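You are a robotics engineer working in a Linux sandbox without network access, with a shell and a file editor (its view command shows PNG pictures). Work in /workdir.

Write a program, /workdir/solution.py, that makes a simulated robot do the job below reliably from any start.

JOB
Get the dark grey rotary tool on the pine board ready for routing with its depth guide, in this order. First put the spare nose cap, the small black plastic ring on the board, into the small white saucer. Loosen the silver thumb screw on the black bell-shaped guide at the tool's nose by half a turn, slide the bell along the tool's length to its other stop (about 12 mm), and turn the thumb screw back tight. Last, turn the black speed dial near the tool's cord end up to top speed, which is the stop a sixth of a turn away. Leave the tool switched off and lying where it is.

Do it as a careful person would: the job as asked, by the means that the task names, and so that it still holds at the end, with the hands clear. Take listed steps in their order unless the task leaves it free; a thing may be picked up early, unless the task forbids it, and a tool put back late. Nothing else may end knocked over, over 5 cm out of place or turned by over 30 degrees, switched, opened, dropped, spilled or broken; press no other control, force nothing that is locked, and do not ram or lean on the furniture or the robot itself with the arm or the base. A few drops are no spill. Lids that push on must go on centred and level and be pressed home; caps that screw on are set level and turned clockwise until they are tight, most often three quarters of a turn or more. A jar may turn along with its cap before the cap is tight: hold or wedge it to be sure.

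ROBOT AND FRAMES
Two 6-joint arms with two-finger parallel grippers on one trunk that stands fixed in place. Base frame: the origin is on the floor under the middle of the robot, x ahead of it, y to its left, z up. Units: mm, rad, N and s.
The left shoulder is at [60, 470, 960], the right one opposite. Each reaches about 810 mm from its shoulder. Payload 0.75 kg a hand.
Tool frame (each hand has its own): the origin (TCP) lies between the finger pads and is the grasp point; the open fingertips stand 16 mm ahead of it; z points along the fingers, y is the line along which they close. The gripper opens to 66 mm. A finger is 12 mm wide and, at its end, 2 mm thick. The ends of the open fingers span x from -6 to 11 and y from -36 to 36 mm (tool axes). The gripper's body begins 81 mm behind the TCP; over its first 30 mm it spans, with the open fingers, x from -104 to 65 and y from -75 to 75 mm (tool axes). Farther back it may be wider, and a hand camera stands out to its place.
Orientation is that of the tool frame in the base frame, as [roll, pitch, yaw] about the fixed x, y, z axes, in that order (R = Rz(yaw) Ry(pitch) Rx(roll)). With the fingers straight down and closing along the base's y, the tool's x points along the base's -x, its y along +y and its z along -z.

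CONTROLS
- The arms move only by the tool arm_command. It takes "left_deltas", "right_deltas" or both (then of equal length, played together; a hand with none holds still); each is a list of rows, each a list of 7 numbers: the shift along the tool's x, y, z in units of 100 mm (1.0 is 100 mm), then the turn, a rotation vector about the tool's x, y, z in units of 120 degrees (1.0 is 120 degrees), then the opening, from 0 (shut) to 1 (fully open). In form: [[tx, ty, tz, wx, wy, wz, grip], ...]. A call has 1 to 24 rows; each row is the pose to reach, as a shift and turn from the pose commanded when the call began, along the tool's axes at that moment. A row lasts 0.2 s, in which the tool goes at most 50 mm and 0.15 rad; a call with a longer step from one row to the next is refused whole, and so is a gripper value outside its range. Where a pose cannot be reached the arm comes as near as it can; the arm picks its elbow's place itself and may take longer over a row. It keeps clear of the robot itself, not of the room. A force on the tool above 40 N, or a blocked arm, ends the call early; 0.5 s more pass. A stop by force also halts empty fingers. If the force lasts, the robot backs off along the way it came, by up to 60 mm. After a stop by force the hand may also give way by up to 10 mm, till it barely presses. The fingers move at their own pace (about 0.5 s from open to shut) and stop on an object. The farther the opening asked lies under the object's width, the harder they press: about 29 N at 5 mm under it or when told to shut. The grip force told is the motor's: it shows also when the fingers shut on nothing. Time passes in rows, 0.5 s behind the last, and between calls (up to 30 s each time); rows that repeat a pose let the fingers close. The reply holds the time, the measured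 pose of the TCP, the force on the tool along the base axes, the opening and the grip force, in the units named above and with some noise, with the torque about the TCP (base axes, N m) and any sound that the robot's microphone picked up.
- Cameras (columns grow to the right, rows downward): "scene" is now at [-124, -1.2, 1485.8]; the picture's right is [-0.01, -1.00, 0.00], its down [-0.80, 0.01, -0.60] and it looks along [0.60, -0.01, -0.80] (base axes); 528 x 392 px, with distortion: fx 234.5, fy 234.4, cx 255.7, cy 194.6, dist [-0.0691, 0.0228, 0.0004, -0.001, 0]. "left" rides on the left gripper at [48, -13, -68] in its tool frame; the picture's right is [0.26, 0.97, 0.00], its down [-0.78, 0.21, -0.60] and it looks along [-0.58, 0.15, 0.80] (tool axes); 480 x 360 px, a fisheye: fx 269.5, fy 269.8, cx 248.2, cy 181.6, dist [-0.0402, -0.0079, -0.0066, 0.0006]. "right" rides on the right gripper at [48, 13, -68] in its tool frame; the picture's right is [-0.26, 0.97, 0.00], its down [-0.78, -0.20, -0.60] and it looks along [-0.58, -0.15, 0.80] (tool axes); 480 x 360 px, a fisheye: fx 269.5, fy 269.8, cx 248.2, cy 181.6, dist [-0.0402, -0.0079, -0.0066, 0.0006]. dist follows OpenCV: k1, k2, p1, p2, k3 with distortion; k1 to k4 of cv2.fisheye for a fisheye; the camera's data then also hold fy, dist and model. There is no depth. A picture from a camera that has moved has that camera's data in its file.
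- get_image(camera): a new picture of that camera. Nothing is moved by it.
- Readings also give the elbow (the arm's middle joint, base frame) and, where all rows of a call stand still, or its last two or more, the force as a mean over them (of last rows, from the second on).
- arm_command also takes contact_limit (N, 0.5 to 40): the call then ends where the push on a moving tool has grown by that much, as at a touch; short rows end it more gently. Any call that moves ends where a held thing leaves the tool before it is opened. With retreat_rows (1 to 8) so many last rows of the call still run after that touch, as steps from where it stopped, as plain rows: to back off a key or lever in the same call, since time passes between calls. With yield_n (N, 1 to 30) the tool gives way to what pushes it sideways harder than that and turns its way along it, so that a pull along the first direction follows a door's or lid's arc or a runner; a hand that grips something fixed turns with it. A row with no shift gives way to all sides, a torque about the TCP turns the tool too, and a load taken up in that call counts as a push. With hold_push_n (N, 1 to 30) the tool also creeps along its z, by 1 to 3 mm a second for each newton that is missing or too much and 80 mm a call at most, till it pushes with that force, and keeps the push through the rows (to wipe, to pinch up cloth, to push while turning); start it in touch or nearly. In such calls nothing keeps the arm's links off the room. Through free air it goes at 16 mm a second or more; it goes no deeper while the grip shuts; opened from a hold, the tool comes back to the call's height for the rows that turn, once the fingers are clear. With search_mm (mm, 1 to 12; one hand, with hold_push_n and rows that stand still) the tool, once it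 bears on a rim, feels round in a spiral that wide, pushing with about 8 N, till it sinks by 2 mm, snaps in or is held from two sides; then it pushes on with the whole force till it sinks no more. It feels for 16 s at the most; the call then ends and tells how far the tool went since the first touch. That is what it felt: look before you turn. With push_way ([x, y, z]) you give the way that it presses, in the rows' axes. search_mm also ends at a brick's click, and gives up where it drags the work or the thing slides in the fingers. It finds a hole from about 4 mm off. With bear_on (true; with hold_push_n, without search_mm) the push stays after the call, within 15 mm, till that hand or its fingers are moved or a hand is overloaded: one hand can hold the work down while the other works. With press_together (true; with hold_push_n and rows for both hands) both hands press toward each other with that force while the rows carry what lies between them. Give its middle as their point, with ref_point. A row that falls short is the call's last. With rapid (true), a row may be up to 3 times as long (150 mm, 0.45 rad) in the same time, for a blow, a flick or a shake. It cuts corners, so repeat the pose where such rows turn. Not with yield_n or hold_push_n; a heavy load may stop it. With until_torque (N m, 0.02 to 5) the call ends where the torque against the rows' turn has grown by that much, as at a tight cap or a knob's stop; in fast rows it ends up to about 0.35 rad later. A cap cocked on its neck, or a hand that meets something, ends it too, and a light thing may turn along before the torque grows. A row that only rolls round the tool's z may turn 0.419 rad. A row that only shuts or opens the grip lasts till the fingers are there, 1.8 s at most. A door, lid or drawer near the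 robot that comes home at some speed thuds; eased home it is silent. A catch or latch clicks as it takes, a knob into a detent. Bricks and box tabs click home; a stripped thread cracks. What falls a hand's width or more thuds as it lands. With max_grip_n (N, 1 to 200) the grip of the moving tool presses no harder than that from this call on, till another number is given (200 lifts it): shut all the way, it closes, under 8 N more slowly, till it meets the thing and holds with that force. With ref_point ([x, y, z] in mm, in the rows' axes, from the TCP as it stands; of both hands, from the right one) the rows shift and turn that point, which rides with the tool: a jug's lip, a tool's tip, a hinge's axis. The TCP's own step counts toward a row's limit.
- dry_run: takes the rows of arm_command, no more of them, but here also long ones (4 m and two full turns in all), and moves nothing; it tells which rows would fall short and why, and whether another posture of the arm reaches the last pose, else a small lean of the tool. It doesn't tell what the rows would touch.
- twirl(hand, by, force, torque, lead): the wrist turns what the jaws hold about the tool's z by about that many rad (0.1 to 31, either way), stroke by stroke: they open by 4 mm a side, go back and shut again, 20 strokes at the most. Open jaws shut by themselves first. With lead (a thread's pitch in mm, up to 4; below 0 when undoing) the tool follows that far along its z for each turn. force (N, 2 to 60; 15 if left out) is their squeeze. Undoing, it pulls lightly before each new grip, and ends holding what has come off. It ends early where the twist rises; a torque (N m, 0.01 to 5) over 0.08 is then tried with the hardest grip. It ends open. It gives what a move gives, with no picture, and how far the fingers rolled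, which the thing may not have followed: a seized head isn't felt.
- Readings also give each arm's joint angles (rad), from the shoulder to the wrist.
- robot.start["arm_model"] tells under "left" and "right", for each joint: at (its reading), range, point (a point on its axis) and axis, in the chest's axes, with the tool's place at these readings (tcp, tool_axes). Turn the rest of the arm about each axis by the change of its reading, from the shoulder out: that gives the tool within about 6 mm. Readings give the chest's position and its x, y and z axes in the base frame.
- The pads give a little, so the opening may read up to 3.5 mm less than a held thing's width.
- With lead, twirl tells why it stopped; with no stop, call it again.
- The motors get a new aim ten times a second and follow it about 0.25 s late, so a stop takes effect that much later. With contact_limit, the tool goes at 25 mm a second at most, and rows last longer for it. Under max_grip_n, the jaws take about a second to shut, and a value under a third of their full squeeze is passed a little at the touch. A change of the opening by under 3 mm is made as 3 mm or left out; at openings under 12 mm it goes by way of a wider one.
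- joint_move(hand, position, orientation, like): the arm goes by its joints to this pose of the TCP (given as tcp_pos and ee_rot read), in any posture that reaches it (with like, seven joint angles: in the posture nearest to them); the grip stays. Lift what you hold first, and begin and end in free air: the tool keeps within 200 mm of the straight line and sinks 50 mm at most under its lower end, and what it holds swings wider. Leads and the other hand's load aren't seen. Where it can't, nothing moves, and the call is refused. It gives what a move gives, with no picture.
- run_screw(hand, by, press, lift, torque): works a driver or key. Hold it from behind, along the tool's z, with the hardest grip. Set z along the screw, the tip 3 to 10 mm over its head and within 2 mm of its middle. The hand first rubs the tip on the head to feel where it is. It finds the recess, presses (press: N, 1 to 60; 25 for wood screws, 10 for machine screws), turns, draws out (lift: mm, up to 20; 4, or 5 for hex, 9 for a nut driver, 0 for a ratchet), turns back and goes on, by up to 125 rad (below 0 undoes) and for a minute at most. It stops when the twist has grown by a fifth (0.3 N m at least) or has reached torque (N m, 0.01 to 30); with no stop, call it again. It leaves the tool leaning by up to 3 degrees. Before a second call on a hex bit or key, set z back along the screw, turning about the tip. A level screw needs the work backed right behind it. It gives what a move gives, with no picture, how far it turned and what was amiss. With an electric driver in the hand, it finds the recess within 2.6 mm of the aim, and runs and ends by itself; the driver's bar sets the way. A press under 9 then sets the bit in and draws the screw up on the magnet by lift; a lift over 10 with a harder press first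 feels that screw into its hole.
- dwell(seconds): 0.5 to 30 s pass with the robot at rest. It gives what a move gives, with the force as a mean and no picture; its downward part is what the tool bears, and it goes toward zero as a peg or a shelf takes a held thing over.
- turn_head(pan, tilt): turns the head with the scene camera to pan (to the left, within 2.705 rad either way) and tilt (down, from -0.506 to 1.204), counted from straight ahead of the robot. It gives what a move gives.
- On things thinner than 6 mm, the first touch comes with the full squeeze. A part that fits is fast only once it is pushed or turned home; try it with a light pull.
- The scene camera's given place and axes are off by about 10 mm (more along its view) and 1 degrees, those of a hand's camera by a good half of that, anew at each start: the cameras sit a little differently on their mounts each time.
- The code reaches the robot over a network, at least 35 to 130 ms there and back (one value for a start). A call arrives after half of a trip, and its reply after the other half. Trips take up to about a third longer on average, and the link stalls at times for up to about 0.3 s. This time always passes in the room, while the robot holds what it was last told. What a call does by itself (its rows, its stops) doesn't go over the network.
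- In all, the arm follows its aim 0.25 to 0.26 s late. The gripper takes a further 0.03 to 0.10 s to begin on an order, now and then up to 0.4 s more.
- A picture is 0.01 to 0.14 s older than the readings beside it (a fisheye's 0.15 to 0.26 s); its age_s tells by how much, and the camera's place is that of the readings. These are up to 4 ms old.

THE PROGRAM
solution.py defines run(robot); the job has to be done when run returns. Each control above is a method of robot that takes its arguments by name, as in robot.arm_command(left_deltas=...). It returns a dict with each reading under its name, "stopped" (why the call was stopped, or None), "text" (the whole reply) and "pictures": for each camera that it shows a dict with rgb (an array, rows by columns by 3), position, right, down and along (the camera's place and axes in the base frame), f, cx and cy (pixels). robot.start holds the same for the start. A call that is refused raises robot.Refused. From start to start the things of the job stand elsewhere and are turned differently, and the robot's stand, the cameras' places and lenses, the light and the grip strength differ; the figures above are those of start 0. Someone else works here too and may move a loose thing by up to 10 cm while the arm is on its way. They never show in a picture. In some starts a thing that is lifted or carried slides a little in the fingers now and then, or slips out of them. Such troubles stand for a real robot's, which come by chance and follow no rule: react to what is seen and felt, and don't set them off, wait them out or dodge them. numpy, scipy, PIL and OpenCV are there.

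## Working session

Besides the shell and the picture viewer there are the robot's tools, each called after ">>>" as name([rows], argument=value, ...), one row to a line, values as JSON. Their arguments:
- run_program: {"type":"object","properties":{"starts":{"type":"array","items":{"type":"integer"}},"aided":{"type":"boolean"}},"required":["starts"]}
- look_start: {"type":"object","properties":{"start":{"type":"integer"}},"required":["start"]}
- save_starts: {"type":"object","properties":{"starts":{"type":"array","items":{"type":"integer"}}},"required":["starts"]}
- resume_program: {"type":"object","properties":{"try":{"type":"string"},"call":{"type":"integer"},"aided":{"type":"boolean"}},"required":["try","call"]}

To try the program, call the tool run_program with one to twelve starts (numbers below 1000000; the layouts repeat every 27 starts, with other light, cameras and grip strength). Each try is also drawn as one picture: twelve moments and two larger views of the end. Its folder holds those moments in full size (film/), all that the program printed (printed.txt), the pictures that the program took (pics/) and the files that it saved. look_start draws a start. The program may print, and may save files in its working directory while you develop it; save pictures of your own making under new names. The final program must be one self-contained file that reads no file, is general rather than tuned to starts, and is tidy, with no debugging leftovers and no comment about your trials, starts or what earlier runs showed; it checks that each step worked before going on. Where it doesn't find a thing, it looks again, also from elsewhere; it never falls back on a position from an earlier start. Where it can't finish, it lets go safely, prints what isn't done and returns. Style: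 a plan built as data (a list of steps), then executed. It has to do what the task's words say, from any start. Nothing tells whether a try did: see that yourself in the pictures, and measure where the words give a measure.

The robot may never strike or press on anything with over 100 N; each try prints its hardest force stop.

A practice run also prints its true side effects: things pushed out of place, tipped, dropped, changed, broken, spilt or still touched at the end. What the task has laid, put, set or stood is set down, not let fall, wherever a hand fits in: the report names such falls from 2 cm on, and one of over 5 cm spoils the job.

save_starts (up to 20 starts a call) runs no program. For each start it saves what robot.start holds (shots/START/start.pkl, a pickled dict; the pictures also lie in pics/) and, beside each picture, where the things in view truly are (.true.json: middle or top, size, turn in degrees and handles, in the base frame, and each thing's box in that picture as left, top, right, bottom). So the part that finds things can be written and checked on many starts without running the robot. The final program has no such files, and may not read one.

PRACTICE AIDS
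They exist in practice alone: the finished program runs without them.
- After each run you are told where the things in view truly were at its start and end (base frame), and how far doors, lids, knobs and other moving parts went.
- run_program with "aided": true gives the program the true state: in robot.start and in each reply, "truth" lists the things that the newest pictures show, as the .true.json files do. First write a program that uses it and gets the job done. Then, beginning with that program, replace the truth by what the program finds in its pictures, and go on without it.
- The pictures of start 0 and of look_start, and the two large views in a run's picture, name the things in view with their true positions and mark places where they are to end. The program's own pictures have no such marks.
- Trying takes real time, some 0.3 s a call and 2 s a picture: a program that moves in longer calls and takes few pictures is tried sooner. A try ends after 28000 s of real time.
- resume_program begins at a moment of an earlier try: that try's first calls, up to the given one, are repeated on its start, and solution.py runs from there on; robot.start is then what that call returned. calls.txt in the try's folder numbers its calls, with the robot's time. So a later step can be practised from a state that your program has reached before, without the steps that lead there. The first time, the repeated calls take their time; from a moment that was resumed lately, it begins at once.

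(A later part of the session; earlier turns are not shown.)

```bash
cd /workdir; awk '/== turn the speed dial/{f=1} f' runs/026_start40/printed.txt | cut -c1-220 | head -120; cat arm.py
```

```text
== turn the speed dial up to its stop
  peaks 72 ['0.96', '0.82', '0.67', '0.57'] max 0.96
  see 72l sh 0.86/0.86/0.37/0.49 sl 12.0 d 22.6 5.3 
  see 73l sh 0.79 sl 12.0 d 5.0 0.5 
  see 74l sh 0.73 sl 12.0 d 2.6 0.8 
  see 75l sh 0.76 sl 11.9 d 1.8 0.8 
  see 76l sh 0.71 sl 11.9 d 1.0 0.3 
  see 77l sh 0.61 sl 11.8 d 1.8 1.1 
  see 78l sh 0.75 sl 11.8 d 1.4 1.5 
  see 79l sh 0.70 sl 11.8 d 4.4 1.7 
  trim True 0 elbow 1.22 lean 17 z [-0.7] [ 0.9 -0.5 -0.7]
  see 80l sh 0.54/0.66 sl 0.0 d 9.9 2.4 
> held False gap 21.0 miss [ 2.4 -2.1 -4.6] ang -20 t 351.3 | screw 0.6 505 -36 838 bell 12.0 dial 120.0 yaw 178.0
  see 81l sh 0.63 sl 0.0 d 2.1 0.5 
  trim True 1 elbow 1.24 lean 17 z [-5.1 -1.5] [-0.8  0.5 -1.5]
  see 82l sh 0.59/0.59 sl 0.0 d 2.9 0.5 
> held False gap 20.8 miss [ 0.7  1.  -3.5] ang -20 t 358.6 | screw 2.0 505 -36 838 bell 12.0 dial 119.7 yaw 178.0
  see 83l sh 0.62 sl 0.0 d 1.2 0.3 
  trim False 14 elbow 1.32 lean 21 z [-2.1 -1.6 -1.6 -1.6 -1.6 -1.5 -1.6 -1.6 -1.7 -1.6 -1.7 -1.7 -1.7 -1.7 -1.7] [-0.5  1.1 -1.7]
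  see 84l sh 0.53/0.49 sl 0.0 d 4.6 1.1 
  trim True 0 elbow 1.32 lean 21 z [-0.4] [ 0.9  0.7 -0.4]
  see 85l sh 0.70 sl 0.0 d 3.1 1.1 
> held False gap 25.0 miss [ 3.   1.5 -1.7] ang -20 t 379.6 | screw 3.5 505 -36 838 bell 12.0 dial 119.6 yaw 177.0
Could not turn the speed dial up to its stop: the fingers got no good hold of the speed dial.
== take the hands clear
> end t 397.4 | screw 4.1 506 -37 838 bell 12.0 dial 119.6 yaw 178.0
== find the rotary tool
  peaks 86 ['0.97', '0.51'] max 0.97
  peaks 87 ['0.98', '0.53', '0.52', '0.48'] max 0.98
  see 87r sh 0.82/0.81/0.34/0.47 sl 12.0 d 20.2 1.0 
> end t 403.2 | screw 4.1 506 -37 838 bell 12.0 dial 119.6 yaw 178.0
== steady the tool by its body
  peaks 88 ['0.86', '0.75', '0.54', '0.40'] max 0.86
  see 88l sh 0.86/0.40/0.86/0.40 sl 0.0 d 23.0 4.2 
  see 89l sh 0.86 sl 0.0 d 4.9 0.7 
  see 90l sh 0.79 sl 0.0 d 2.2 0.3 
  see 91l sh 0.81 sl 0.0 d 1.3 0.8 
  see 92l sh 0.73 sl 0.0 d 0.5 0.1 
  trim True 2 elbow 1.15 lean 25 z [-5.5 -1.1 -0.5] [ 1.   0.3 -0.5]
> end t 437.1 | screw 4.1 506 -37 838 bell 12.0 dial 119.6 yaw 178.0
== steady the tool by its thumb screw
  peaks 93 ['0.82', '0.74', '0.50', '0.47'] max 0.82
  see 93r sh 0.72/0.35/0.57/0.31 sl 12.0 d 20.5 3.5 
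  see 94r sh 0.74 sl 12.0 d 1.2 0.4 
  see 95r sh 0.80 sl 12.0 d 0.8 0.5 
  see 96r sh 0.75 sl 12.0 d 0.4 0.1 
  see 97r sh 0.77 sl 12.0 d 0.5 0.2 
  see 98r sh 0.73 sl 12.0 d 1.3 0.7 
  trim True 1 elbow 1.13 lean 25 z [-2.5  0.6] [-0.1 -0.8  0.6]
  see 99r sh 0.62 sl 11.8 d 0.4 0.5 
> held True gap 13.7 miss [1.1 0.9 1.6] ang 9 t 462.9 | screw 4.7 506 -37 838 bell 12.0 dial 119.6 yaw 178.0
> end t 469.0 | screw -0.0 506 -37 838 bell 12.0 dial 119.6 yaw 178.0
== turn the speed dial up to its stop
  peaks 100 ['0.96', '0.80', '0.66', '0.52'] max 0.96
  see 100l sh 0.86/0.86/0.38/0.47 sl 12.0 d 23.2 5.4 
  see 101l sh 0.80 sl 12.0 d 5.4 0.6 
  see 102l sh 0.75 sl 12.0 d 2.6 0.7 
  see 103l sh 0.77 sl 11.8 d 1.3 0.6 
  see 104l sh 0.65 sl 11.8 d 1.1 0.4 
  see 105l sh 0.76 sl 11.9 d 1.3 0.7 
  see 106l sh 0.72 sl 11.9 d 4.0 0.5 
  trim True 0 elbow 1.21 lean 17 z [-0.3] [ 0.7 -0.8 -0.3]
  see 107l sh 0.54/0.62 sl 0.0 d 12.1 2.9 
> held False gap 20.8 miss [ 3.8 -3.3 -4.5] ang -20 t 498.0 | screw 0.2 506 -37 838 bell 12.0 dial 119.3 yaw 178.0
  see 108l sh 0.60/0.60 sl 0.0 d 3.1 0.8 
  trim True 12 elbow 1.33 lean 22 z [-5.3 -2.1 -1.8 -1.7 -1.7 -1.7 -1.7 -1.7 -1.6 -1.7 -1.6 -1.2 -1.3] [-0.5  0.2 -1.3]
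  see 109l sh 0.57/0.55 sl 0.0 d 2.5 0.5 
> held False gap 25.0 miss [ 2.4  2.1 -1.6] ang -20 t 517.0 | screw 1.4 507 -38 838 bell 12.0 dial 119.1 yaw 178.0
  see 110l sh 0.54/0.64 sl 0.0 d 15.6 3.8 
  trim True 1 elbow 1.32 lean 21 z [3.  0.7] [ 0.6 -1.6  0.7]
  see 111l sh 0.59/0.58 sl 0.0 d 4.8 0.8 
> held False gap 20.8 miss [ 2.9 -2.3 -2.8] ang -20 t 522.9 | screw 1.4 507 -38 838 bell 12.0 dial 118.3 yaw 178.0
  see 112l sh 0.59/0.54 sl 0.0 d 0.7 0.3 
  trim True 1 elbow 1.33 lean 22 z [-3.2  0.8] [ 0.1 -0.   0.8]
  see 113l sh 0.60/0.52 sl 0.0 d 4.8 1.2 
> held True gap 20.8 miss [ 1.7 -0.3 -1.3] ang -20 t 529.1 | screw 1.8 507 -38 838 bell 12.0 dial 118.3 yaw 178.0
  see 114l sh 0.55/0.70 sl 11.6 d 11.4 1.4 
> held True gap 20.6 miss [-0.4  0.4  0.1] ang 20 t 533.6 | screw 1.1 507 -38 838 bell 12.0 dial 151.8 yaw 179.0
  see 115l sh 0.61 sl 11.5 d 3.0 0.8 
> face 30.0 t 540.1 | screw 0.0 507 -38 838 bell 12.0 dial 152.0 yaw 179.0
  see 116l sh 0.79 sl 11.9 d 2.8 0.7 
  see 117l sh 0.52/0.62 sl 0.0 d 13.4 4.3 
  trim True 3 elbow 1.33 lean 22 z [-5.9 -2.  -1.7 -1. ] [-0.7  0.7 -1. ]
  see 118l sh 0.67 sl 0.0 d 2.0 0.6 
> held False gap 22.7 miss [ 1.7  1.3 -2.3] ang -20 t 556.9 | screw 1.3 506 -38 838 bell 12.0 dial 151.7 yaw 178.0
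  see 119l sh 0.61 sl 0.0 d 0.4 0.3 
  trim True 5 elbow 1.35 lean 22 z [-2.6 -2.  -2.1 -1.6 -1.6 -1.5] [ 0.5  0.9 -1.5]
  see 120l sh 0.58/0.52 sl 0.0 d 0.9 0.9 
> held False gap 24.8 miss [ 3.1  1.4 -1.4] ang -20 t 569.1 | screw 2.6 506 -38 838 bell 12.0 dial 151.6 yaw 178.0
  see 121l sh 0.57/0.56 sl 0.0 d 5.0 1.0 
  trim True 4 elbow 1.35 lean 22 z [0.3 1.1 0.9 0.7 0.5] [-0.2 -0.4  0.5]
  see 122l sh 0.58/0.56 sl 0.0 d 3.1 0.7 
> held True gap 21.0 miss [ 2.5 -1.2 -1.1] ang -20 t 577.6 | screw 3.0 505 -38 838 bell 12.0 dial 151.5 yaw 177.0
  see 123l sh 0.57/0.78 sl 11.7 d 15.2 2.3 
> held True gap 20.8 miss [ 1.1  0.1 -0. ] ang 19 t 582.0 | screw 1.1 506 -39 838 bell 12.0 dial 180.0 yaw 179.0
  see 124l sh 0.60/0.60 sl 6.2 d 4.5 1.0 
> face 60.0 t 588.3 | screw -0.0 506 -39 838 bell 12.0 dial 180.0 yaw 179.0
> end t 588.3 | screw -0.0 506 -39 838 bell 12.0 dial 180.0 yaw 179.0
== take the hands clear
> end t 604.9 | screw 0.0 507 -40 838 bell 12.0 dial 180.0 yaw 179.0
All steps are done.
real 1818 s 
............................................................................................................................................................................................................................
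from find import *

JOINTS = [0, 1, 3, 4, 5, 6]
ROW_TURN = np.radians(120)
FULL_GAP = 66.0
STRAIGHTEST_ELBOW = 0.36
LEANS = np.arange(0, 0.85, 0.02)
FINGERTIPS = np.array([0, 0, FINGER_TIP])


class Trouble(Exception):
    """A step could not be done."""


class Chain:
    """One arm's kinematics, from the model that the robot gives."""

    def __init__(self, start, side):
        model = start["arm_model"][side]
        chest = frame(Rotation.from_matrix(np.array(start["chest axes"]).T).as_matrix(), start["chest position"])
        self.home, self.limits = np.array(model["at"])[JOINTS], np.array(model["range"])[JOINTS]
        self.limits = self.limits + [0.06, -0.06]
        self.limits[2, 0] = STRAIGHTEST_ELBOW
        self.points = carry(chest, np.array(model["point"])[JOINTS])
        self.axes = unit(np.array(model["axis"])[JOINTS]) @ chest[:3, :3].T
        self.tool = chest @ frame(Rotation.from_matrix(np.array(model["tool_axes"]).T).as_matrix(), model["tcp"])
        self.shoulder = self.points[1]

    def solve(self, q):
        """The tool's pose at these joint angles, and its Jacobian."""
        pose, axes, points = np.eye(4), [], []
        for axis, point, angle in zip(self.axes, self.points, q - self.home):
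            axes.append(pose[:3, :3] @ axis)
            points.append(carry(pose, point))
            rotation = turn(axis * angle)
            pose = pose @ frame(rotation, point - rotation @ point)
        pose = pose @ self.tool
        return pose, np.r_[np.cross(axes, pose[:3, 3] - points).T, np.transpose(axes)]

    def pose(self, q):
        return self.solve(q)[0]

    def joints(self, pose, q):
        """Joint angles near q for a pose, and by how much (mm) they miss it."""
        q, scale = np.array(q, float), np.array([1, 1, 1, 200, 200, 200.0])
        for _ in range(40):
            now, jacobian = self.solve(q)
            miss = np.r_[pose[:3, 3] - now[:3, 3], turn_vector(pose[:3, :3] @ now[:3, :3].T)] * scale
            if np.linalg.norm(miss) < 0.01:
                break
            jacobian = jacobian * scale[:, None]
            step = np.linalg.solve(jacobian.T @ jacobian + 4 * np.eye(6), jacobian.T @ miss)
            q = np.clip(q + step * min(1, 0.3 / abs(step).max()), *self.limits.T)
        return q, np.linalg.norm(miss)

    def finely(self, q, own, place, axes, give):
        """Joint angles near q that put a point of the hand at a place.

        The shoulder sticks and jumps, so it stays as it is while leaning the hand, by give at most, will do instead.
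        """
        def leaned(angle):
            return self.joints(hand_at(axes @ turn([0, -angle, 0]), own, place), q)[0]

        def shoulder_turn(angle):
            return leaned(angle)[1] - q[1]

        ends = (-give, 0.6 * give)
        if shoulder_turn(ends[0]) * shoulder_turn(ends[1]) < 0:
            return leaned(brentq(shoulder_turn, *ends, xtol=1e-4))
        return leaned(min(ends, key=lambda angle: abs(shoulder_turn(angle))))

    def bearing(self, point):
        """The compass direction from the shoulder to a point."""
        return compass(point - self.shoulder)

    def reach(self, pose):
        """Joint angles for a pose with the elbow up, and by how much (mm) they miss it."""
        swing = wrap(self.bearing(pose[:3, 3]) - self.bearing(self.tool[:3, 3])) * self.axes[0, 2]
        q = np.array([self.home[0] + swing, 0.7, 0.9, 0, 1.3, 0])
        rest = self.pose(q)[:3, :3].T @ pose[:3, :3]
        q[5] = np.arctan2(rest[1, 0] - rest[0, 1], rest[0, 0] + rest[1, 1]) * np.sign(self.axes[5] @ self.tool[:3, 2])
        return self.joints(pose, q)

    def posture(self, own, place, twist=0.0, leans=LEANS):
        """The hand's axes at the first lean that puts a point of it at a place with the elbow well bent, or None.

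        The hand faces away from the shoulder, turned from there by twist.
        """
        for lean in leans:
            axes = hand_axes(self.bearing(place) + twist, lean)
            q, miss = self.reach(hand_at(axes, own, place))
            if miss < 0.5 and q[2] > min(1.0, 1.42 - abs(lean)):
                return axes
        return None


def hand_axes(facing, lean):
    """Fingers down and the camera looking toward facing; then the fingers leaned that way."""
    return turn(facing * UP) @ turn([0, -lean, 0]) @ np.diag([-1.0, 1, -1])


def hand_at(axes, own, place):
    """The hand's pose that puts one of its own points at a place."""
    return frame(axes, place - axes @ own)


class Arm:
    """One arm, steered by its joints so that their sag and friction can be allowed for."""

    def __init__(self, rig, side):
        self.rig, self.side = rig, side
        self.chain = Chain(rig.robot.start, side)
        self.mount, self.calibrated = nominal_mount(side), False
        self.opening, self.aim = FULL_GAP, None

    def reading(self, name):
        return self.rig.state[f"{self.side}_{name}"]

    @property
    def gap(self):
        return self.reading("finger_gap")

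    @property
    def pose(self):
        return frame(Rotation.from_euler("xyz", self.reading("ee_rot")).as_matrix(), self.reading("tcp_pos"))

    @property
    def lean(self):
        return np.arccos(-self.pose[2, 2])

    @property
    def q(self):
        """The joint angles, from their coarse readings and the finer one of the tool's pose."""
        q, read = np.array(self.reading("joint angles"))[JOINTS], self.pose
        pose, jacobian = self.chain.solve(q)
        weight = np.array([1, 1, 1, 600, 600, 600.0])
        miss = np.r_[read[:3, 3] - pose[:3, 3], turn_vector(read[:3, :3] @ pose[:3, :3].T)] * weight
        jacobian = jacobian * weight[:, None]
        return q + np.linalg.solve(jacobian.T @ jacobian + 400.0 ** 2 * np.eye(6), jacobian.T @ miss)

    def lag(self, q, way):
        """How far the aim has to lead each joint while it turns the given way (-1 to 1)."""
        load = np.linalg.norm((carry(self.chain.pose(q), [0, 0, -150]) - self.chain.shoulder)[:2]) / 540
        sag = np.array([0, -0.023 * load, -0.006, 0, 0.003, 0])
        return sag + way * np.array([0.003, 0.015 * load, 0.004, 0.005, 0.004, 0.005])

    def aim_at(self, aim):
        """Gives the arm an absolute aim close to where it stands."""
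        self.aim, pose = aim, self.chain.pose(aim)
        self.rig.call("joint_move", hand=self.side, position=pose[:3, 3].tolist(),
                      orientation=Rotation.from_matrix(pose[:3, :3]).as_euler("xyz").tolist(),
                      like=list(self.reading("joint angles")))

    def relax(self):
        """Aims the arm at where it stands, so that it presses on nothing and its aim is known."""
        self.aim_at(self.q + self.lag(self.q, 0))

    def play(self, aims, **options):
        """Sends joint aims as rows; tells whether they ran to their end."""
        for first in range(0, len(aims), 24):
            batch, base = aims[first:first + 24], invert(self.chain.pose(self.aim))
            steps = [base @ self.chain.pose(aim) for aim in batch]
            rows = [[*(step[:3, 3] / 100).tolist(), *(turn_vector(step[:3, :3]) / ROW_TURN).tolist(),
                     float(self.opening / FULL_GAP)] for step in steps]
            if self.rig.call("arm_command", **{f"{self.side}_deltas": rows}, **options)["stopped"]:
                self.relax()
                return False
            self.aim = batch[-1]
        return True

    def follow(self, path):
        """Leads the joints along a path of joint angles that begins where they stand."""
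        aims, way = [], np.zeros(6)
        for before, q in zip(path, path[1:]):
            way = np.where(abs(q - before) > 3e-4, np.sign(q - before), way)
            aims.append(q + self.lag(q, way))
        return self.play(aims + aims[-1:] * 2)

    def line(self, goal, pace):
        """Joint angles along a straight way of the fingertips to the goal's joint angles, pace mm apart at most."""
        start = self.q
        first, last = (carry(self.chain.pose(q), FINGERTIPS) for q in (start, goal))
        change = goal - start
        swing = abs(change[[0, 3, 5]]).sum() + abs(change[[1, 2, 4]].sum())
        count = int(np.ceil(max(np.linalg.norm(last - first) / pace, swing / 0.11, 2)))
        path = [start]
        for share in np.arange(1, count + 1) / count:
            q = start + share * change
            wanted = hand_at(self.chain.pose(q)[:3, :3], FINGERTIPS, first + share * (last - first))
            path.append(self.chain.joints(wanted, q)[0])
        return path

    def move(self, pose, pace=24.0):
        """Goes straight to a pose. The joints' friction can read as a push, so one stop is followed by a slower try."""
        goal = self.chain.reach(pose)[0]
        if not (self.follow(self.line(goal, pace)) or self.follow(self.line(goal, pace / 2))):
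            raise Trouble(f"the {self.side} hand was stopped on its way")

    def glide(self, own, places, orientations, give):
        """Leads a point of the hand finely through places."""
        path = [self.q]
        for place, axes in zip(places, orientations):
            path.append(self.chain.finely(path[-1], own, place, axes, give))
        self.follow(path)

    def trim(self, own, place, axes, give, within):
        """Corrects the hand in small steps till a point of it is at a place; tells whether it is.

        within gives the miss allowed along the fingers' way of closing, across it and in height.
        """
        closing = axes[:, 1]
        ways = np.array([closing, np.cross(UP, closing), UP])
        before, step, urge = np.zeros(3), np.zeros(6), np.zeros(6)
        for _ in range(14):
            q, miss = self.q, place - carry(self.pose, own)
            at_ease = abs(self.aim - q - self.lag(q, 0))[1] < 0.007 and closing @ self.pose[:3, 1] > 0.9995
            if at_ease and (abs(ways @ miss) < within).all():
                return True
            if np.linalg.norm(miss) > 25:
                break
            urge = urge + 0.5 * step if np.linalg.norm(miss - before) < 0.6 else np.zeros(6)
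            step, before = self.chain.finely(q, own, carry(self.chain.pose(q), own) + miss, axes, give) - q, miss
            self.aim_at(q + step + urge + self.lag(q, np.clip(step / 0.003, -1, 1)))
        return False

    def grip(self, force):
        self.opening = 0.0
        self.play([self.aim] * 3, max_grip_n=force)

    def release(self, room=16.0):
        """Opens shut fingers by room; open ones stay as they are."""
        if self.opening == 0:
            self.opening = min(self.gap + room, FULL_GAP)
            self.play([self.aim] * 2)

    def withdraw(self):
        """Lets go and backs the fingers out of the work."""
        self.release()
        self.move(frame(origin=65 * unit(UP - self.pose[:3, 2])) @ self.pose, pace=8)

    def park(self):
        """Takes the open hand up and to its own side."""
        place = self.chain.shoulder * [1, 0.85, 1] + [270, 0, 70]
        if self.pose[2, 3] < place[2] - 40:
            self.withdraw()
        self.opening = FULL_GAP
        self.move(hand_at(self.chain.posture(FINGERTIPS, place), FINGERTIPS, place), pace=32)

    def hover(self, place, distance):
        """Points the fingers at a place from some way off; tells whether that is within reach."""
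        own = FINGERTIPS + [0, 0, distance]
        axes = self.chain.posture(own, place)
        if axes is not None:
            self.move(hand_at(axes, own, place))
        return axes is not None

    def look(self):
        picture = Picture(self.rig.photograph(self.side))
        picture.pose = self.pose @ self.mount
        picture.hidden = finger_mask(picture, self.mount, self.gap)
        return picture

    def shot_at(self, opening):
        self.opening = opening
        self.play([self.aim] * 3)
        return self.rig.photograph(self.side), self.gap

    def calibrate(self, place):
        """Finds how the hand's camera sits, from its view of the fingers at two openings, near a place."""
        for shift in (-60, -140, 20):
            if not self.calibrated and self.hover(place + shift * heading(self.chain.bearing(place)), 130):
                self.mount, fit = fit_mount(self.side, *zip(self.shot_at(13.0), self.shot_at(FULL_GAP)))
                self.calibrated = fit.share(0.5) > 0.6
        if not self.calibrated:
            raise Trouble(f"the {self.side} camera does not show its fingers clearly")


class Rig:
    """The robot, its newest readings and its two arms."""

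    def __init__(self, robot):
        self.robot, self.state = robot, robot.start
        self.arms = [Arm(self, "left"), Arm(self, "right")]

    def call(self, name, **arguments):
        try:
            reply = getattr(self.robot, name)(**arguments)
        except self.robot.Refused as refusal:
            raise Trouble(f"{name} was refused: {refusal}") from refusal
        self.state = {**self.state, **reply}
        return reply

    def photograph(self, camera):
        return self.call("get_image", camera=camera)["pictures"][camera]
```

```bash
cd /workdir; cat dev.py; cat hand.py; cat find.py
```

```text
from job import *
import pickle,time
np.set_printoptions(precision=1,suppress=True,linewidth=200)
class D: pics=[]; T={}; hist=[]; rig=None; last=None; trims=[]; keys=False
def _w(cls,name):
    def deco(f):
        old=getattr(cls,name) if cls else globals()[name]
        new=lambda *a,**k: f(old,*a,**k)
        if cls: setattr(cls,name,new)
        else: globals()[name]=new
    return deco
def tr(tag=''):
    g=lambda n,k:D.T.get(n,{}).get(k)
    ii=lambda v: v and ' '.join('%d'%x for x in v)
    print('>',tag,'t',D.rig.state['time_s'],*(['| screw',g('depth guide thumb screw','now'),ii(g('depth guide thumb screw','centre')),'bell',g('depth guide bell','now'),'dial',g('rotary tool speed dial','now'),'yaw',g('rotary tool','yaw')] if D.T else []))
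@_w(Rig,'call')
def _(old,self,name,**a):
    D.rig=self; r=old(self,name,**a)
    for t in r.get('truth',[]): D.T[t['name']]=t
    if r.get('stopped'): print('   STOPPED',name,r['stopped'])
    for k in r:
        if 'sound' in k or 'hear' in k: print('   SOUND',k,r[k],self.state['time_s'])
    if name=='get_image':
        c=a['camera']; arm={x.side:x for x in self.arms}.get(c)
        D.pics.append([c,dict(r['pictures'][c])]+([arm.pose,arm.mount,arm.gap] if arm else [None]*3)+[dict(D.T),None])
    D.hist.append((name,self.state['time_s'],[(x.pose,x.aim,x.gap,x.reading('contact_force')) for x in self.arms]))
    return r
@_w(None,'fit_mount')
def _(old,side,*a):
    m,f=old(side,*a); print('  mount',side,f.x[:3],'%.2f'%f.share(0.5)); return m,f
@_w(RotaryTool,'take_best')
def _(old,self,fits,least):
    before=self.pose; ok=old(self,fits,least); p=D.pics[-1]; p[6]=(self.pose,self.slide,before)
    D.last='%d%s sh %s sl %.1f d %.1f %.1f'%(len(D.pics)-1,p[0][0],'/'.join('%.2f'%f[0].share() for f in fits),self.slide,np.linalg.norm((self.pose-before)[:3,3]),np.degrees(np.linalg.norm(turn_vector(before[:3,:3].T@self.pose[:3,:3]))))
    print('  see',D.last,'' if ok else 'LOST'); return ok
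@_w(Arm,'trim')
def _(old,self,own,place,axes,give,within):
    across=axes[:,1]; n=len(D.hist); m0=place-carry(self.pose,own); ok=old(self,own,place,axes,give,within); k=0 if self.side=='left' else 1
    ms=np.array([m0]+[place-carry(h[2][k][0],own) for h in D.hist[n:]])@np.array([across,np.cross(UP,across),UP]).T
    D.trims.append(ms); print('  trim',ok,len(ms)-1,'elbow %.2f lean %.0f z'%(self.q[2],np.degrees(np.arccos(-self.pose[2,2]))),ms[:,2],ms[-1]); return ok
@_w(Knob,'held')
def _(old,self,slack):
    ok=old(self,slack); tr('held %s gap %.1f miss %s ang %.0f'%(ok,self.arm.gap,self.place-self.pinch,np.degrees(self.angle))); return ok
def _sg(r): return r and '%s tilt %.0f sh %.2f'%(r.place,np.degrees(np.arccos(r.axes[2,2])),r.share)
@_w(Round,'recognise')
def _(old,self,p,guesses):
    r=old(self,p,guesses); print('  meas rec',self.name,len(D.pics)-1,len(guesses),'->',_sg(r)); return r
@_w(Round,'track')
def _(old,self,p,known,doubt):
    r=old(self,p,known,doubt); print('  meas trk',self.name,len(D.pics)-1,'->',_sg(r)); return r
@_w(Overhead,'peaks')
def _(old,self,scores,least,apart):
    c=old(self,scores,least,apart); print('  peaks',len(D.pics)-1,['%.2f'%scores[x] for x in c],'max %.2f'%scores.max()); return c
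@_w(Porter,'check_cap')
def _(old,self):
    print('  cap gap',self.arm.gap,'foot',carry(self.arm.pose,self.foot),'true',D.T.get('nose cap',{}).get('centre')); old(self)
@_w(Porter,'free_twist')
def _(old,*a):
    r=old(*a); print('  twist %.2f'%r); return r
@_w(None,'face_turn')
def _(old,a,b):
    r=old(a,b); tr('face %s'%(r and np.degrees(r).round())); return r
@_w(Job,'measure_slide')
def _(old,self):
    r=old(self); tr('slide %.1f'%r); return r
def _step(s):
    def act(job):
        print('==',s.name); s.action(job); tr('end')
    return act
def _wrap_plan():
    global CLEAR
    done={}
    def conv(s):
        if s.name not in done: done[s.name]=Step(s.name,_step(s),s.tries,[conv(x) for x in s.again])
        return done[s.name]
    PLAN[:]=[conv(s) for s in PLAN]; CLEAR=PLAN[0]
_wrap_plan()
@_w(None,'run')
def _(old,robot):
    t0=time.time()
    try: old(robot)
    finally: pickle.dump((D.pics,D.trims,D.hist),open('log.pkl','wb')); print('real %.0f s'%(time.time()-t0),'\n'+'.'*2600)
from vis import *

FINGER_TIP = 15.7


def nominal_mount(side):
    """The hand camera's pose in the tool frame, as it is built."""
    s = 1 if side == "left" else -1
    axes = np.array([[0.2569 * s, 0.9664, 0], [-0.7757, 0.2061 * s, -0.5965], [-0.5764, 0.1533 * s, 0.8027]])
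    return frame(Rotation.from_matrix(axes.T).as_matrix(), [48, -13 * s, -68])


def finger_corners(gap, s):
    """The outline of one finger as the hand camera sees it, round its end."""
    return np.array([[19.2, 21.6, -34], [9, 1.25, FINGER_TIP], [9, -0.25, FINGER_TIP],
                     [-1, -0.25, FINGER_TIP], [-21.6, 5.15, -44]]) * [1, s, 1] + [0, s * gap / 2, 0]


def finger_outline(narrow, wide):
    """The joint outline of the fingers at two openings."""
    outline = Outline()
    for s in (-1, 1):
        w, n = finger_corners(wide, s), finger_corners(narrow, s)
        edges = (*w[0:2], 25), (*w[2:4], 8), (0.4 * n[0] + 0.6 * n[1], n[1], 10), (*n[2:4], 8), (*n[3:5], 25)
        for a, b, count in edges:
            margin = 1.5 * unit(b - a)
            outline.line(DARK, *(a + margin, b - margin)[::s], count)
    return outline.close()


def changes(first, second):
    """A picture that is dark where two pictures differ by more than their exposure and a slight shift."""
    a, b = (np.log(cv2.GaussianBlur(np.float32(shot["rgb"]), (0, 0), 0.6) + 15) for shot in (first, second))
    b -= np.median((b - a)[:120])
    near = np.ones((5, 5), np.uint8)
    beyond = np.max([a - cv2.dilate(b, near), cv2.erode(b, near) - a, b - cv2.dilate(a, near), cv2.erode(a, near) - b], 0)
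    alike = np.exp(-np.linalg.norm(np.maximum(beyond, 0), axis=2) / 0.3)
    return Picture({**first, "rgb": np.dstack([200 * alike] * 3)})


def fit_mount(side, shots, gaps):
    """The hand camera's pose in the tool frame, from two pictures that differ in the fingers' opening alone."""
    outline = finger_outline(*gaps)
    fit = Fit(changes(*shots), lambda x: (invert(nominal_mount(side) @ nudge(x)), outline),
              np.zeros(6), [3.5, 3.5, 6, 0.007, 0.007, 0.007])
    across = np.arange(-12, 12.1, 1.0)
    fit.search(grid(across, across, np.arange(-24, 24.1, 2.0))).refine()
    return nominal_mount(side) @ nudge(fit.x), fit


def finger_mask(picture, mount, gap):
    """The part of a hand camera's picture that its own fingers cover."""
    mask = np.zeros(picture.grey.shape, np.uint8)
    for s in (-1, 1):
        c = finger_corners(gap, s)
        c[0], c[4] = c[1] + 1.45 * (c[0] - c[1]), c[3] + 1.6 * (c[4] - c[3])
        edge = np.concatenate([np.linspace(a, b, 12) for a, b in zip(c, c[1:])])
        pixels = picture.project(carry(invert(mount), edge))
        border = [[pixels[-1, 0], 900], [2000 * s, 900], [2000 * s, pixels[0, 1]]]
        cv2.fillPoly(mask, [np.int32(np.r_[pixels, border])], 1)
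    return cv2.dilate(mask, np.ones((9, 9), np.uint8))
from shapes import *


class Overhead:
    """A picture redrawn as the map of a level plane, reach mm round a centre."""

    def __init__(self, picture, centre, reach, cell):
        steps = np.arange(-reach, reach + 0.1, cell)
        self.cell, self.places = cell, centre + grid(steps, steps, [0]).reshape(len(steps), -1, 3)
        pixels = picture.pixels_of(self.places)
        blur = 0.4 * cell * picture.focal[0] / np.linalg.norm(centre - picture.pose[:3, 3])
        rgb = np.log(picture.sample(cv2.GaussianBlur(picture.rgb, (0, 0), blur), pixels) + 8)
        rgb[~picture.shows(pixels)] = np.nan
        red, _, blue = np.moveaxis(rgb, -1, 0)
        self.white, self.black = 2 * blue - red, blue - 2 * red

    def contrast(self, image, insides, outsides):
        """For each cell, how clearly (up to 1) the image is higher at the inside offsets than at the outside ones."""
        offsets = np.round(np.stack([insides, outsides], 1)[..., :2] / self.cell).astype(int)
        pad, size = abs(offsets).max(), len(image)
        padded = np.pad(image, pad, constant_values=np.nan)
        total, seen = np.zeros((2, size, size), np.float32)
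        for (i, j), (k, l) in offsets + pad:
            step = 2 * np.tanh(2.5 * np.maximum(padded[i:i + size, j:j + size] - padded[k:k + size, l:l + size], 0)) - 1
            total += np.nan_to_num(step)
            seen += np.isfinite(step)
        return total / np.maximum(seen, 0.6 * len(offsets))

    def peaks(self, scores, least, apart):
        """The cells of the best few separate scores."""
        scores, cells = scores.copy(), []
        while len(cells) < 4 and scores.max() > least:
            cells.append(np.unravel_index(scores.argmax(), scores.shape))
            scores[np.linalg.norm(self.places - self.places[cells[-1]], axis=-1) < apart] = 0
        return cells


def tool_candidates(picture, centre, reach):
    """Likely poses of the rotary tool, best first, with its axis in the level of centre."""
    plan, middle = Overhead(picture, centre, reach + 130, 4), -75 * NOSE
    x = np.array([-165, -140, -115, -90, -55, -42, -30, -15, 22, 30.0])
    radius = np.interp(x, *np.r_[BODY, NECK, BELL].T)
    insides = np.r_[np.c_[x, 0.6 * radius], np.c_[x, -0.6 * radius], [[-170, 12], [-170, -12], [24, 15], [24, -15]]]
    outsides = np.r_[np.c_[x, 1.4 * radius + 7], np.c_[x, -1.4 * radius - 7], [[-200, 20], [-200, -20], [56, 15], [56, -15]]]
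    insides, outsides = (np.c_[points, 0 * points[:, 0]] - middle for points in (insides, outsides))
    turns = [turn(angle * UP) for angle in np.arange(48) * np.pi / 24]
    scores = np.array([plan.contrast(plan.black, insides @ axes.T, outsides @ axes.T) for axes in turns])
    poses = []
    for cell in plan.peaks(scores.max(0), 0.4, 130):
        best = scores[(slice(None), *cell)].argmax()
        for axes in (turns[best], turns[best - 24]):
            axes = axes @ turn([0, -AXIS_SLOPE, 0])
            poses.append(frame(axes, plan.places[cell] - axes @ middle - AXIS_SLOPE * middle[0] * UP))
    return poses


class Sighting(namedtuple("Sighting", "place axes height share")):
    """How a round thing is seen to rest: its place and axes, its place's height, and the share of its edges met."""

    @property
    def foot(self):
        return self.place - self.height * UP


class Round:
    """A round thing on the board.

    Its colour shows at the first of radii and not at the second. wall lists radii with their heights along its axis,
    counted from its place, and so do rings for the edges on its ends. stances lists the axes and heights it can rest at.
    """

    def __init__(self, name, colour, radii, wall, rings, stances):
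        self.name, self.colour, self.radii, self.rings, self.stances = name, colour, radii, rings, stances
        self.height = stances[0][1]
        self.skin = np.concatenate([radius * compass_rose(96) + height * UP for radius, height in wall])

    def outline(self, eye):
        """The thing's edges as seen from a point of its own frame."""
        outline, sight = Outline(), unit(-eye)
        seen = (self.skin - eye) @ axes_round(sight).T
        flat = np.float32(seen[:, :2] / seen[:, 2:])
        hull = cv2.convexHull(flat, clockwise=True, returnPoints=False).ravel()
        hull = np.r_[hull, hull[0]]
        run = np.r_[0, np.linalg.norm(np.diff(flat[hull], axis=0), axis=1).cumsum()]
        corners = np.transpose([np.interp(np.linspace(0, run[-1], 145), run, axis) for axis in self.skin[hull].T])
        outline.add(DARK if self.colour == "black" else WHITE, corners[1::3], unit(corners[2::3] - corners[:-1:3]))
        for radius, height in self.rings:
            outline.circle(EITHER, height * UP, radius, 32, np.sign(height) * sight[2] < -0.3)
        return outline.close()

    def candidates(self, picture, centre, reach):
        """Likely places, best first, in the level of centre."""
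        inner, outer = self.radii
        plan = Overhead(picture, centre, reach + outer, 2)
        scores = plan.contrast(getattr(plan, self.colour), inner * compass_rose(24), outer * compass_rose(24))
        scores[np.linalg.norm(plan.places - centre, axis=-1) > reach] = 0
        return [plan.places[cell] for cell in plan.peaks(scores, 0.3, 1.5 * outer)]

    def measure(self, picture, place, axes, height, doubt):
        """Fits the thing in one stance near a guessed place, whose distance is known to within doubt."""
        pose, eye = frame(axes, place), picture.pose[:3, 3]
        shifts, outline = axes_round(unit(place - eye)), self.outline(carry(invert(pose), eye))

        def model(x):
            return invert(picture.pose) @ frame(turn(x[3:]) @ axes, place + x[:3] @ shifts), outline

        span = np.linspace(-0.3, 0.3, 25) * self.radii[1]
        steps = grid(span, span, np.linspace(-2 * doubt, 2 * doubt, 9))
        fit = Fit(picture, model, np.zeros(6), [8, 8, doubt, 0.04, 0.04, 0.15 * np.hypot(*axes[:2, 2]) + 0.01])
        fit.search(steps).search(steps / 3).refine()
        pose = picture.pose @ model(fit.x)[0]
        return Sighting(pose[:3, 3], pose[:3, :3], height, fit.share(0.5))

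    def recognise(self, picture, guesses):
        """The best sighting of the thing in any stance at some guessed places, or None."""
        sightings = [self.measure(picture, guess + (height - self.height) * UP, axes, height, 10)
                     for guess in guesses for axes, height in self.stances]
        return max((seen for seen in sightings if seen.share > 0.62), key=lambda seen: seen.share, default=None)

    def track(self, picture, known, doubt):
        """A new sighting near a known one, or that one where the colour shows but no clear edge; else None."""
        patches = self.candidates(picture, known.place, 25)[:1]
        for guess in (known.place, *patches):
            seen = self.measure(picture, guess, known.axes, known.height, doubt)
            if seen.share > 0.55:
                return seen
        return known if patches else None


CAP = Round("nose cap", "black", (9, 21), [(10.4, 6.75), (12.45, 5.55), (13.65, 4.0), (9.9, -6.75)],
            [(9.25, 7.0), (7.85, -6.75), (9.9, -6.75)],
            [(np.eye(3), 6.75), (turn([np.pi, 0, 0]), 6.75),
             *((turn(k * np.pi / 6 * UP) @ turn([1.28, 0, 0]), 12.0) for k in range(12))])
SAUCER = Round("saucer", "white", (33, 52), [(42.0, 0), (42.0, -1.5), (40.7, -7), (38.8, -13), (34.1, -19)], [], [(np.eye(3), 30.0)])
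```

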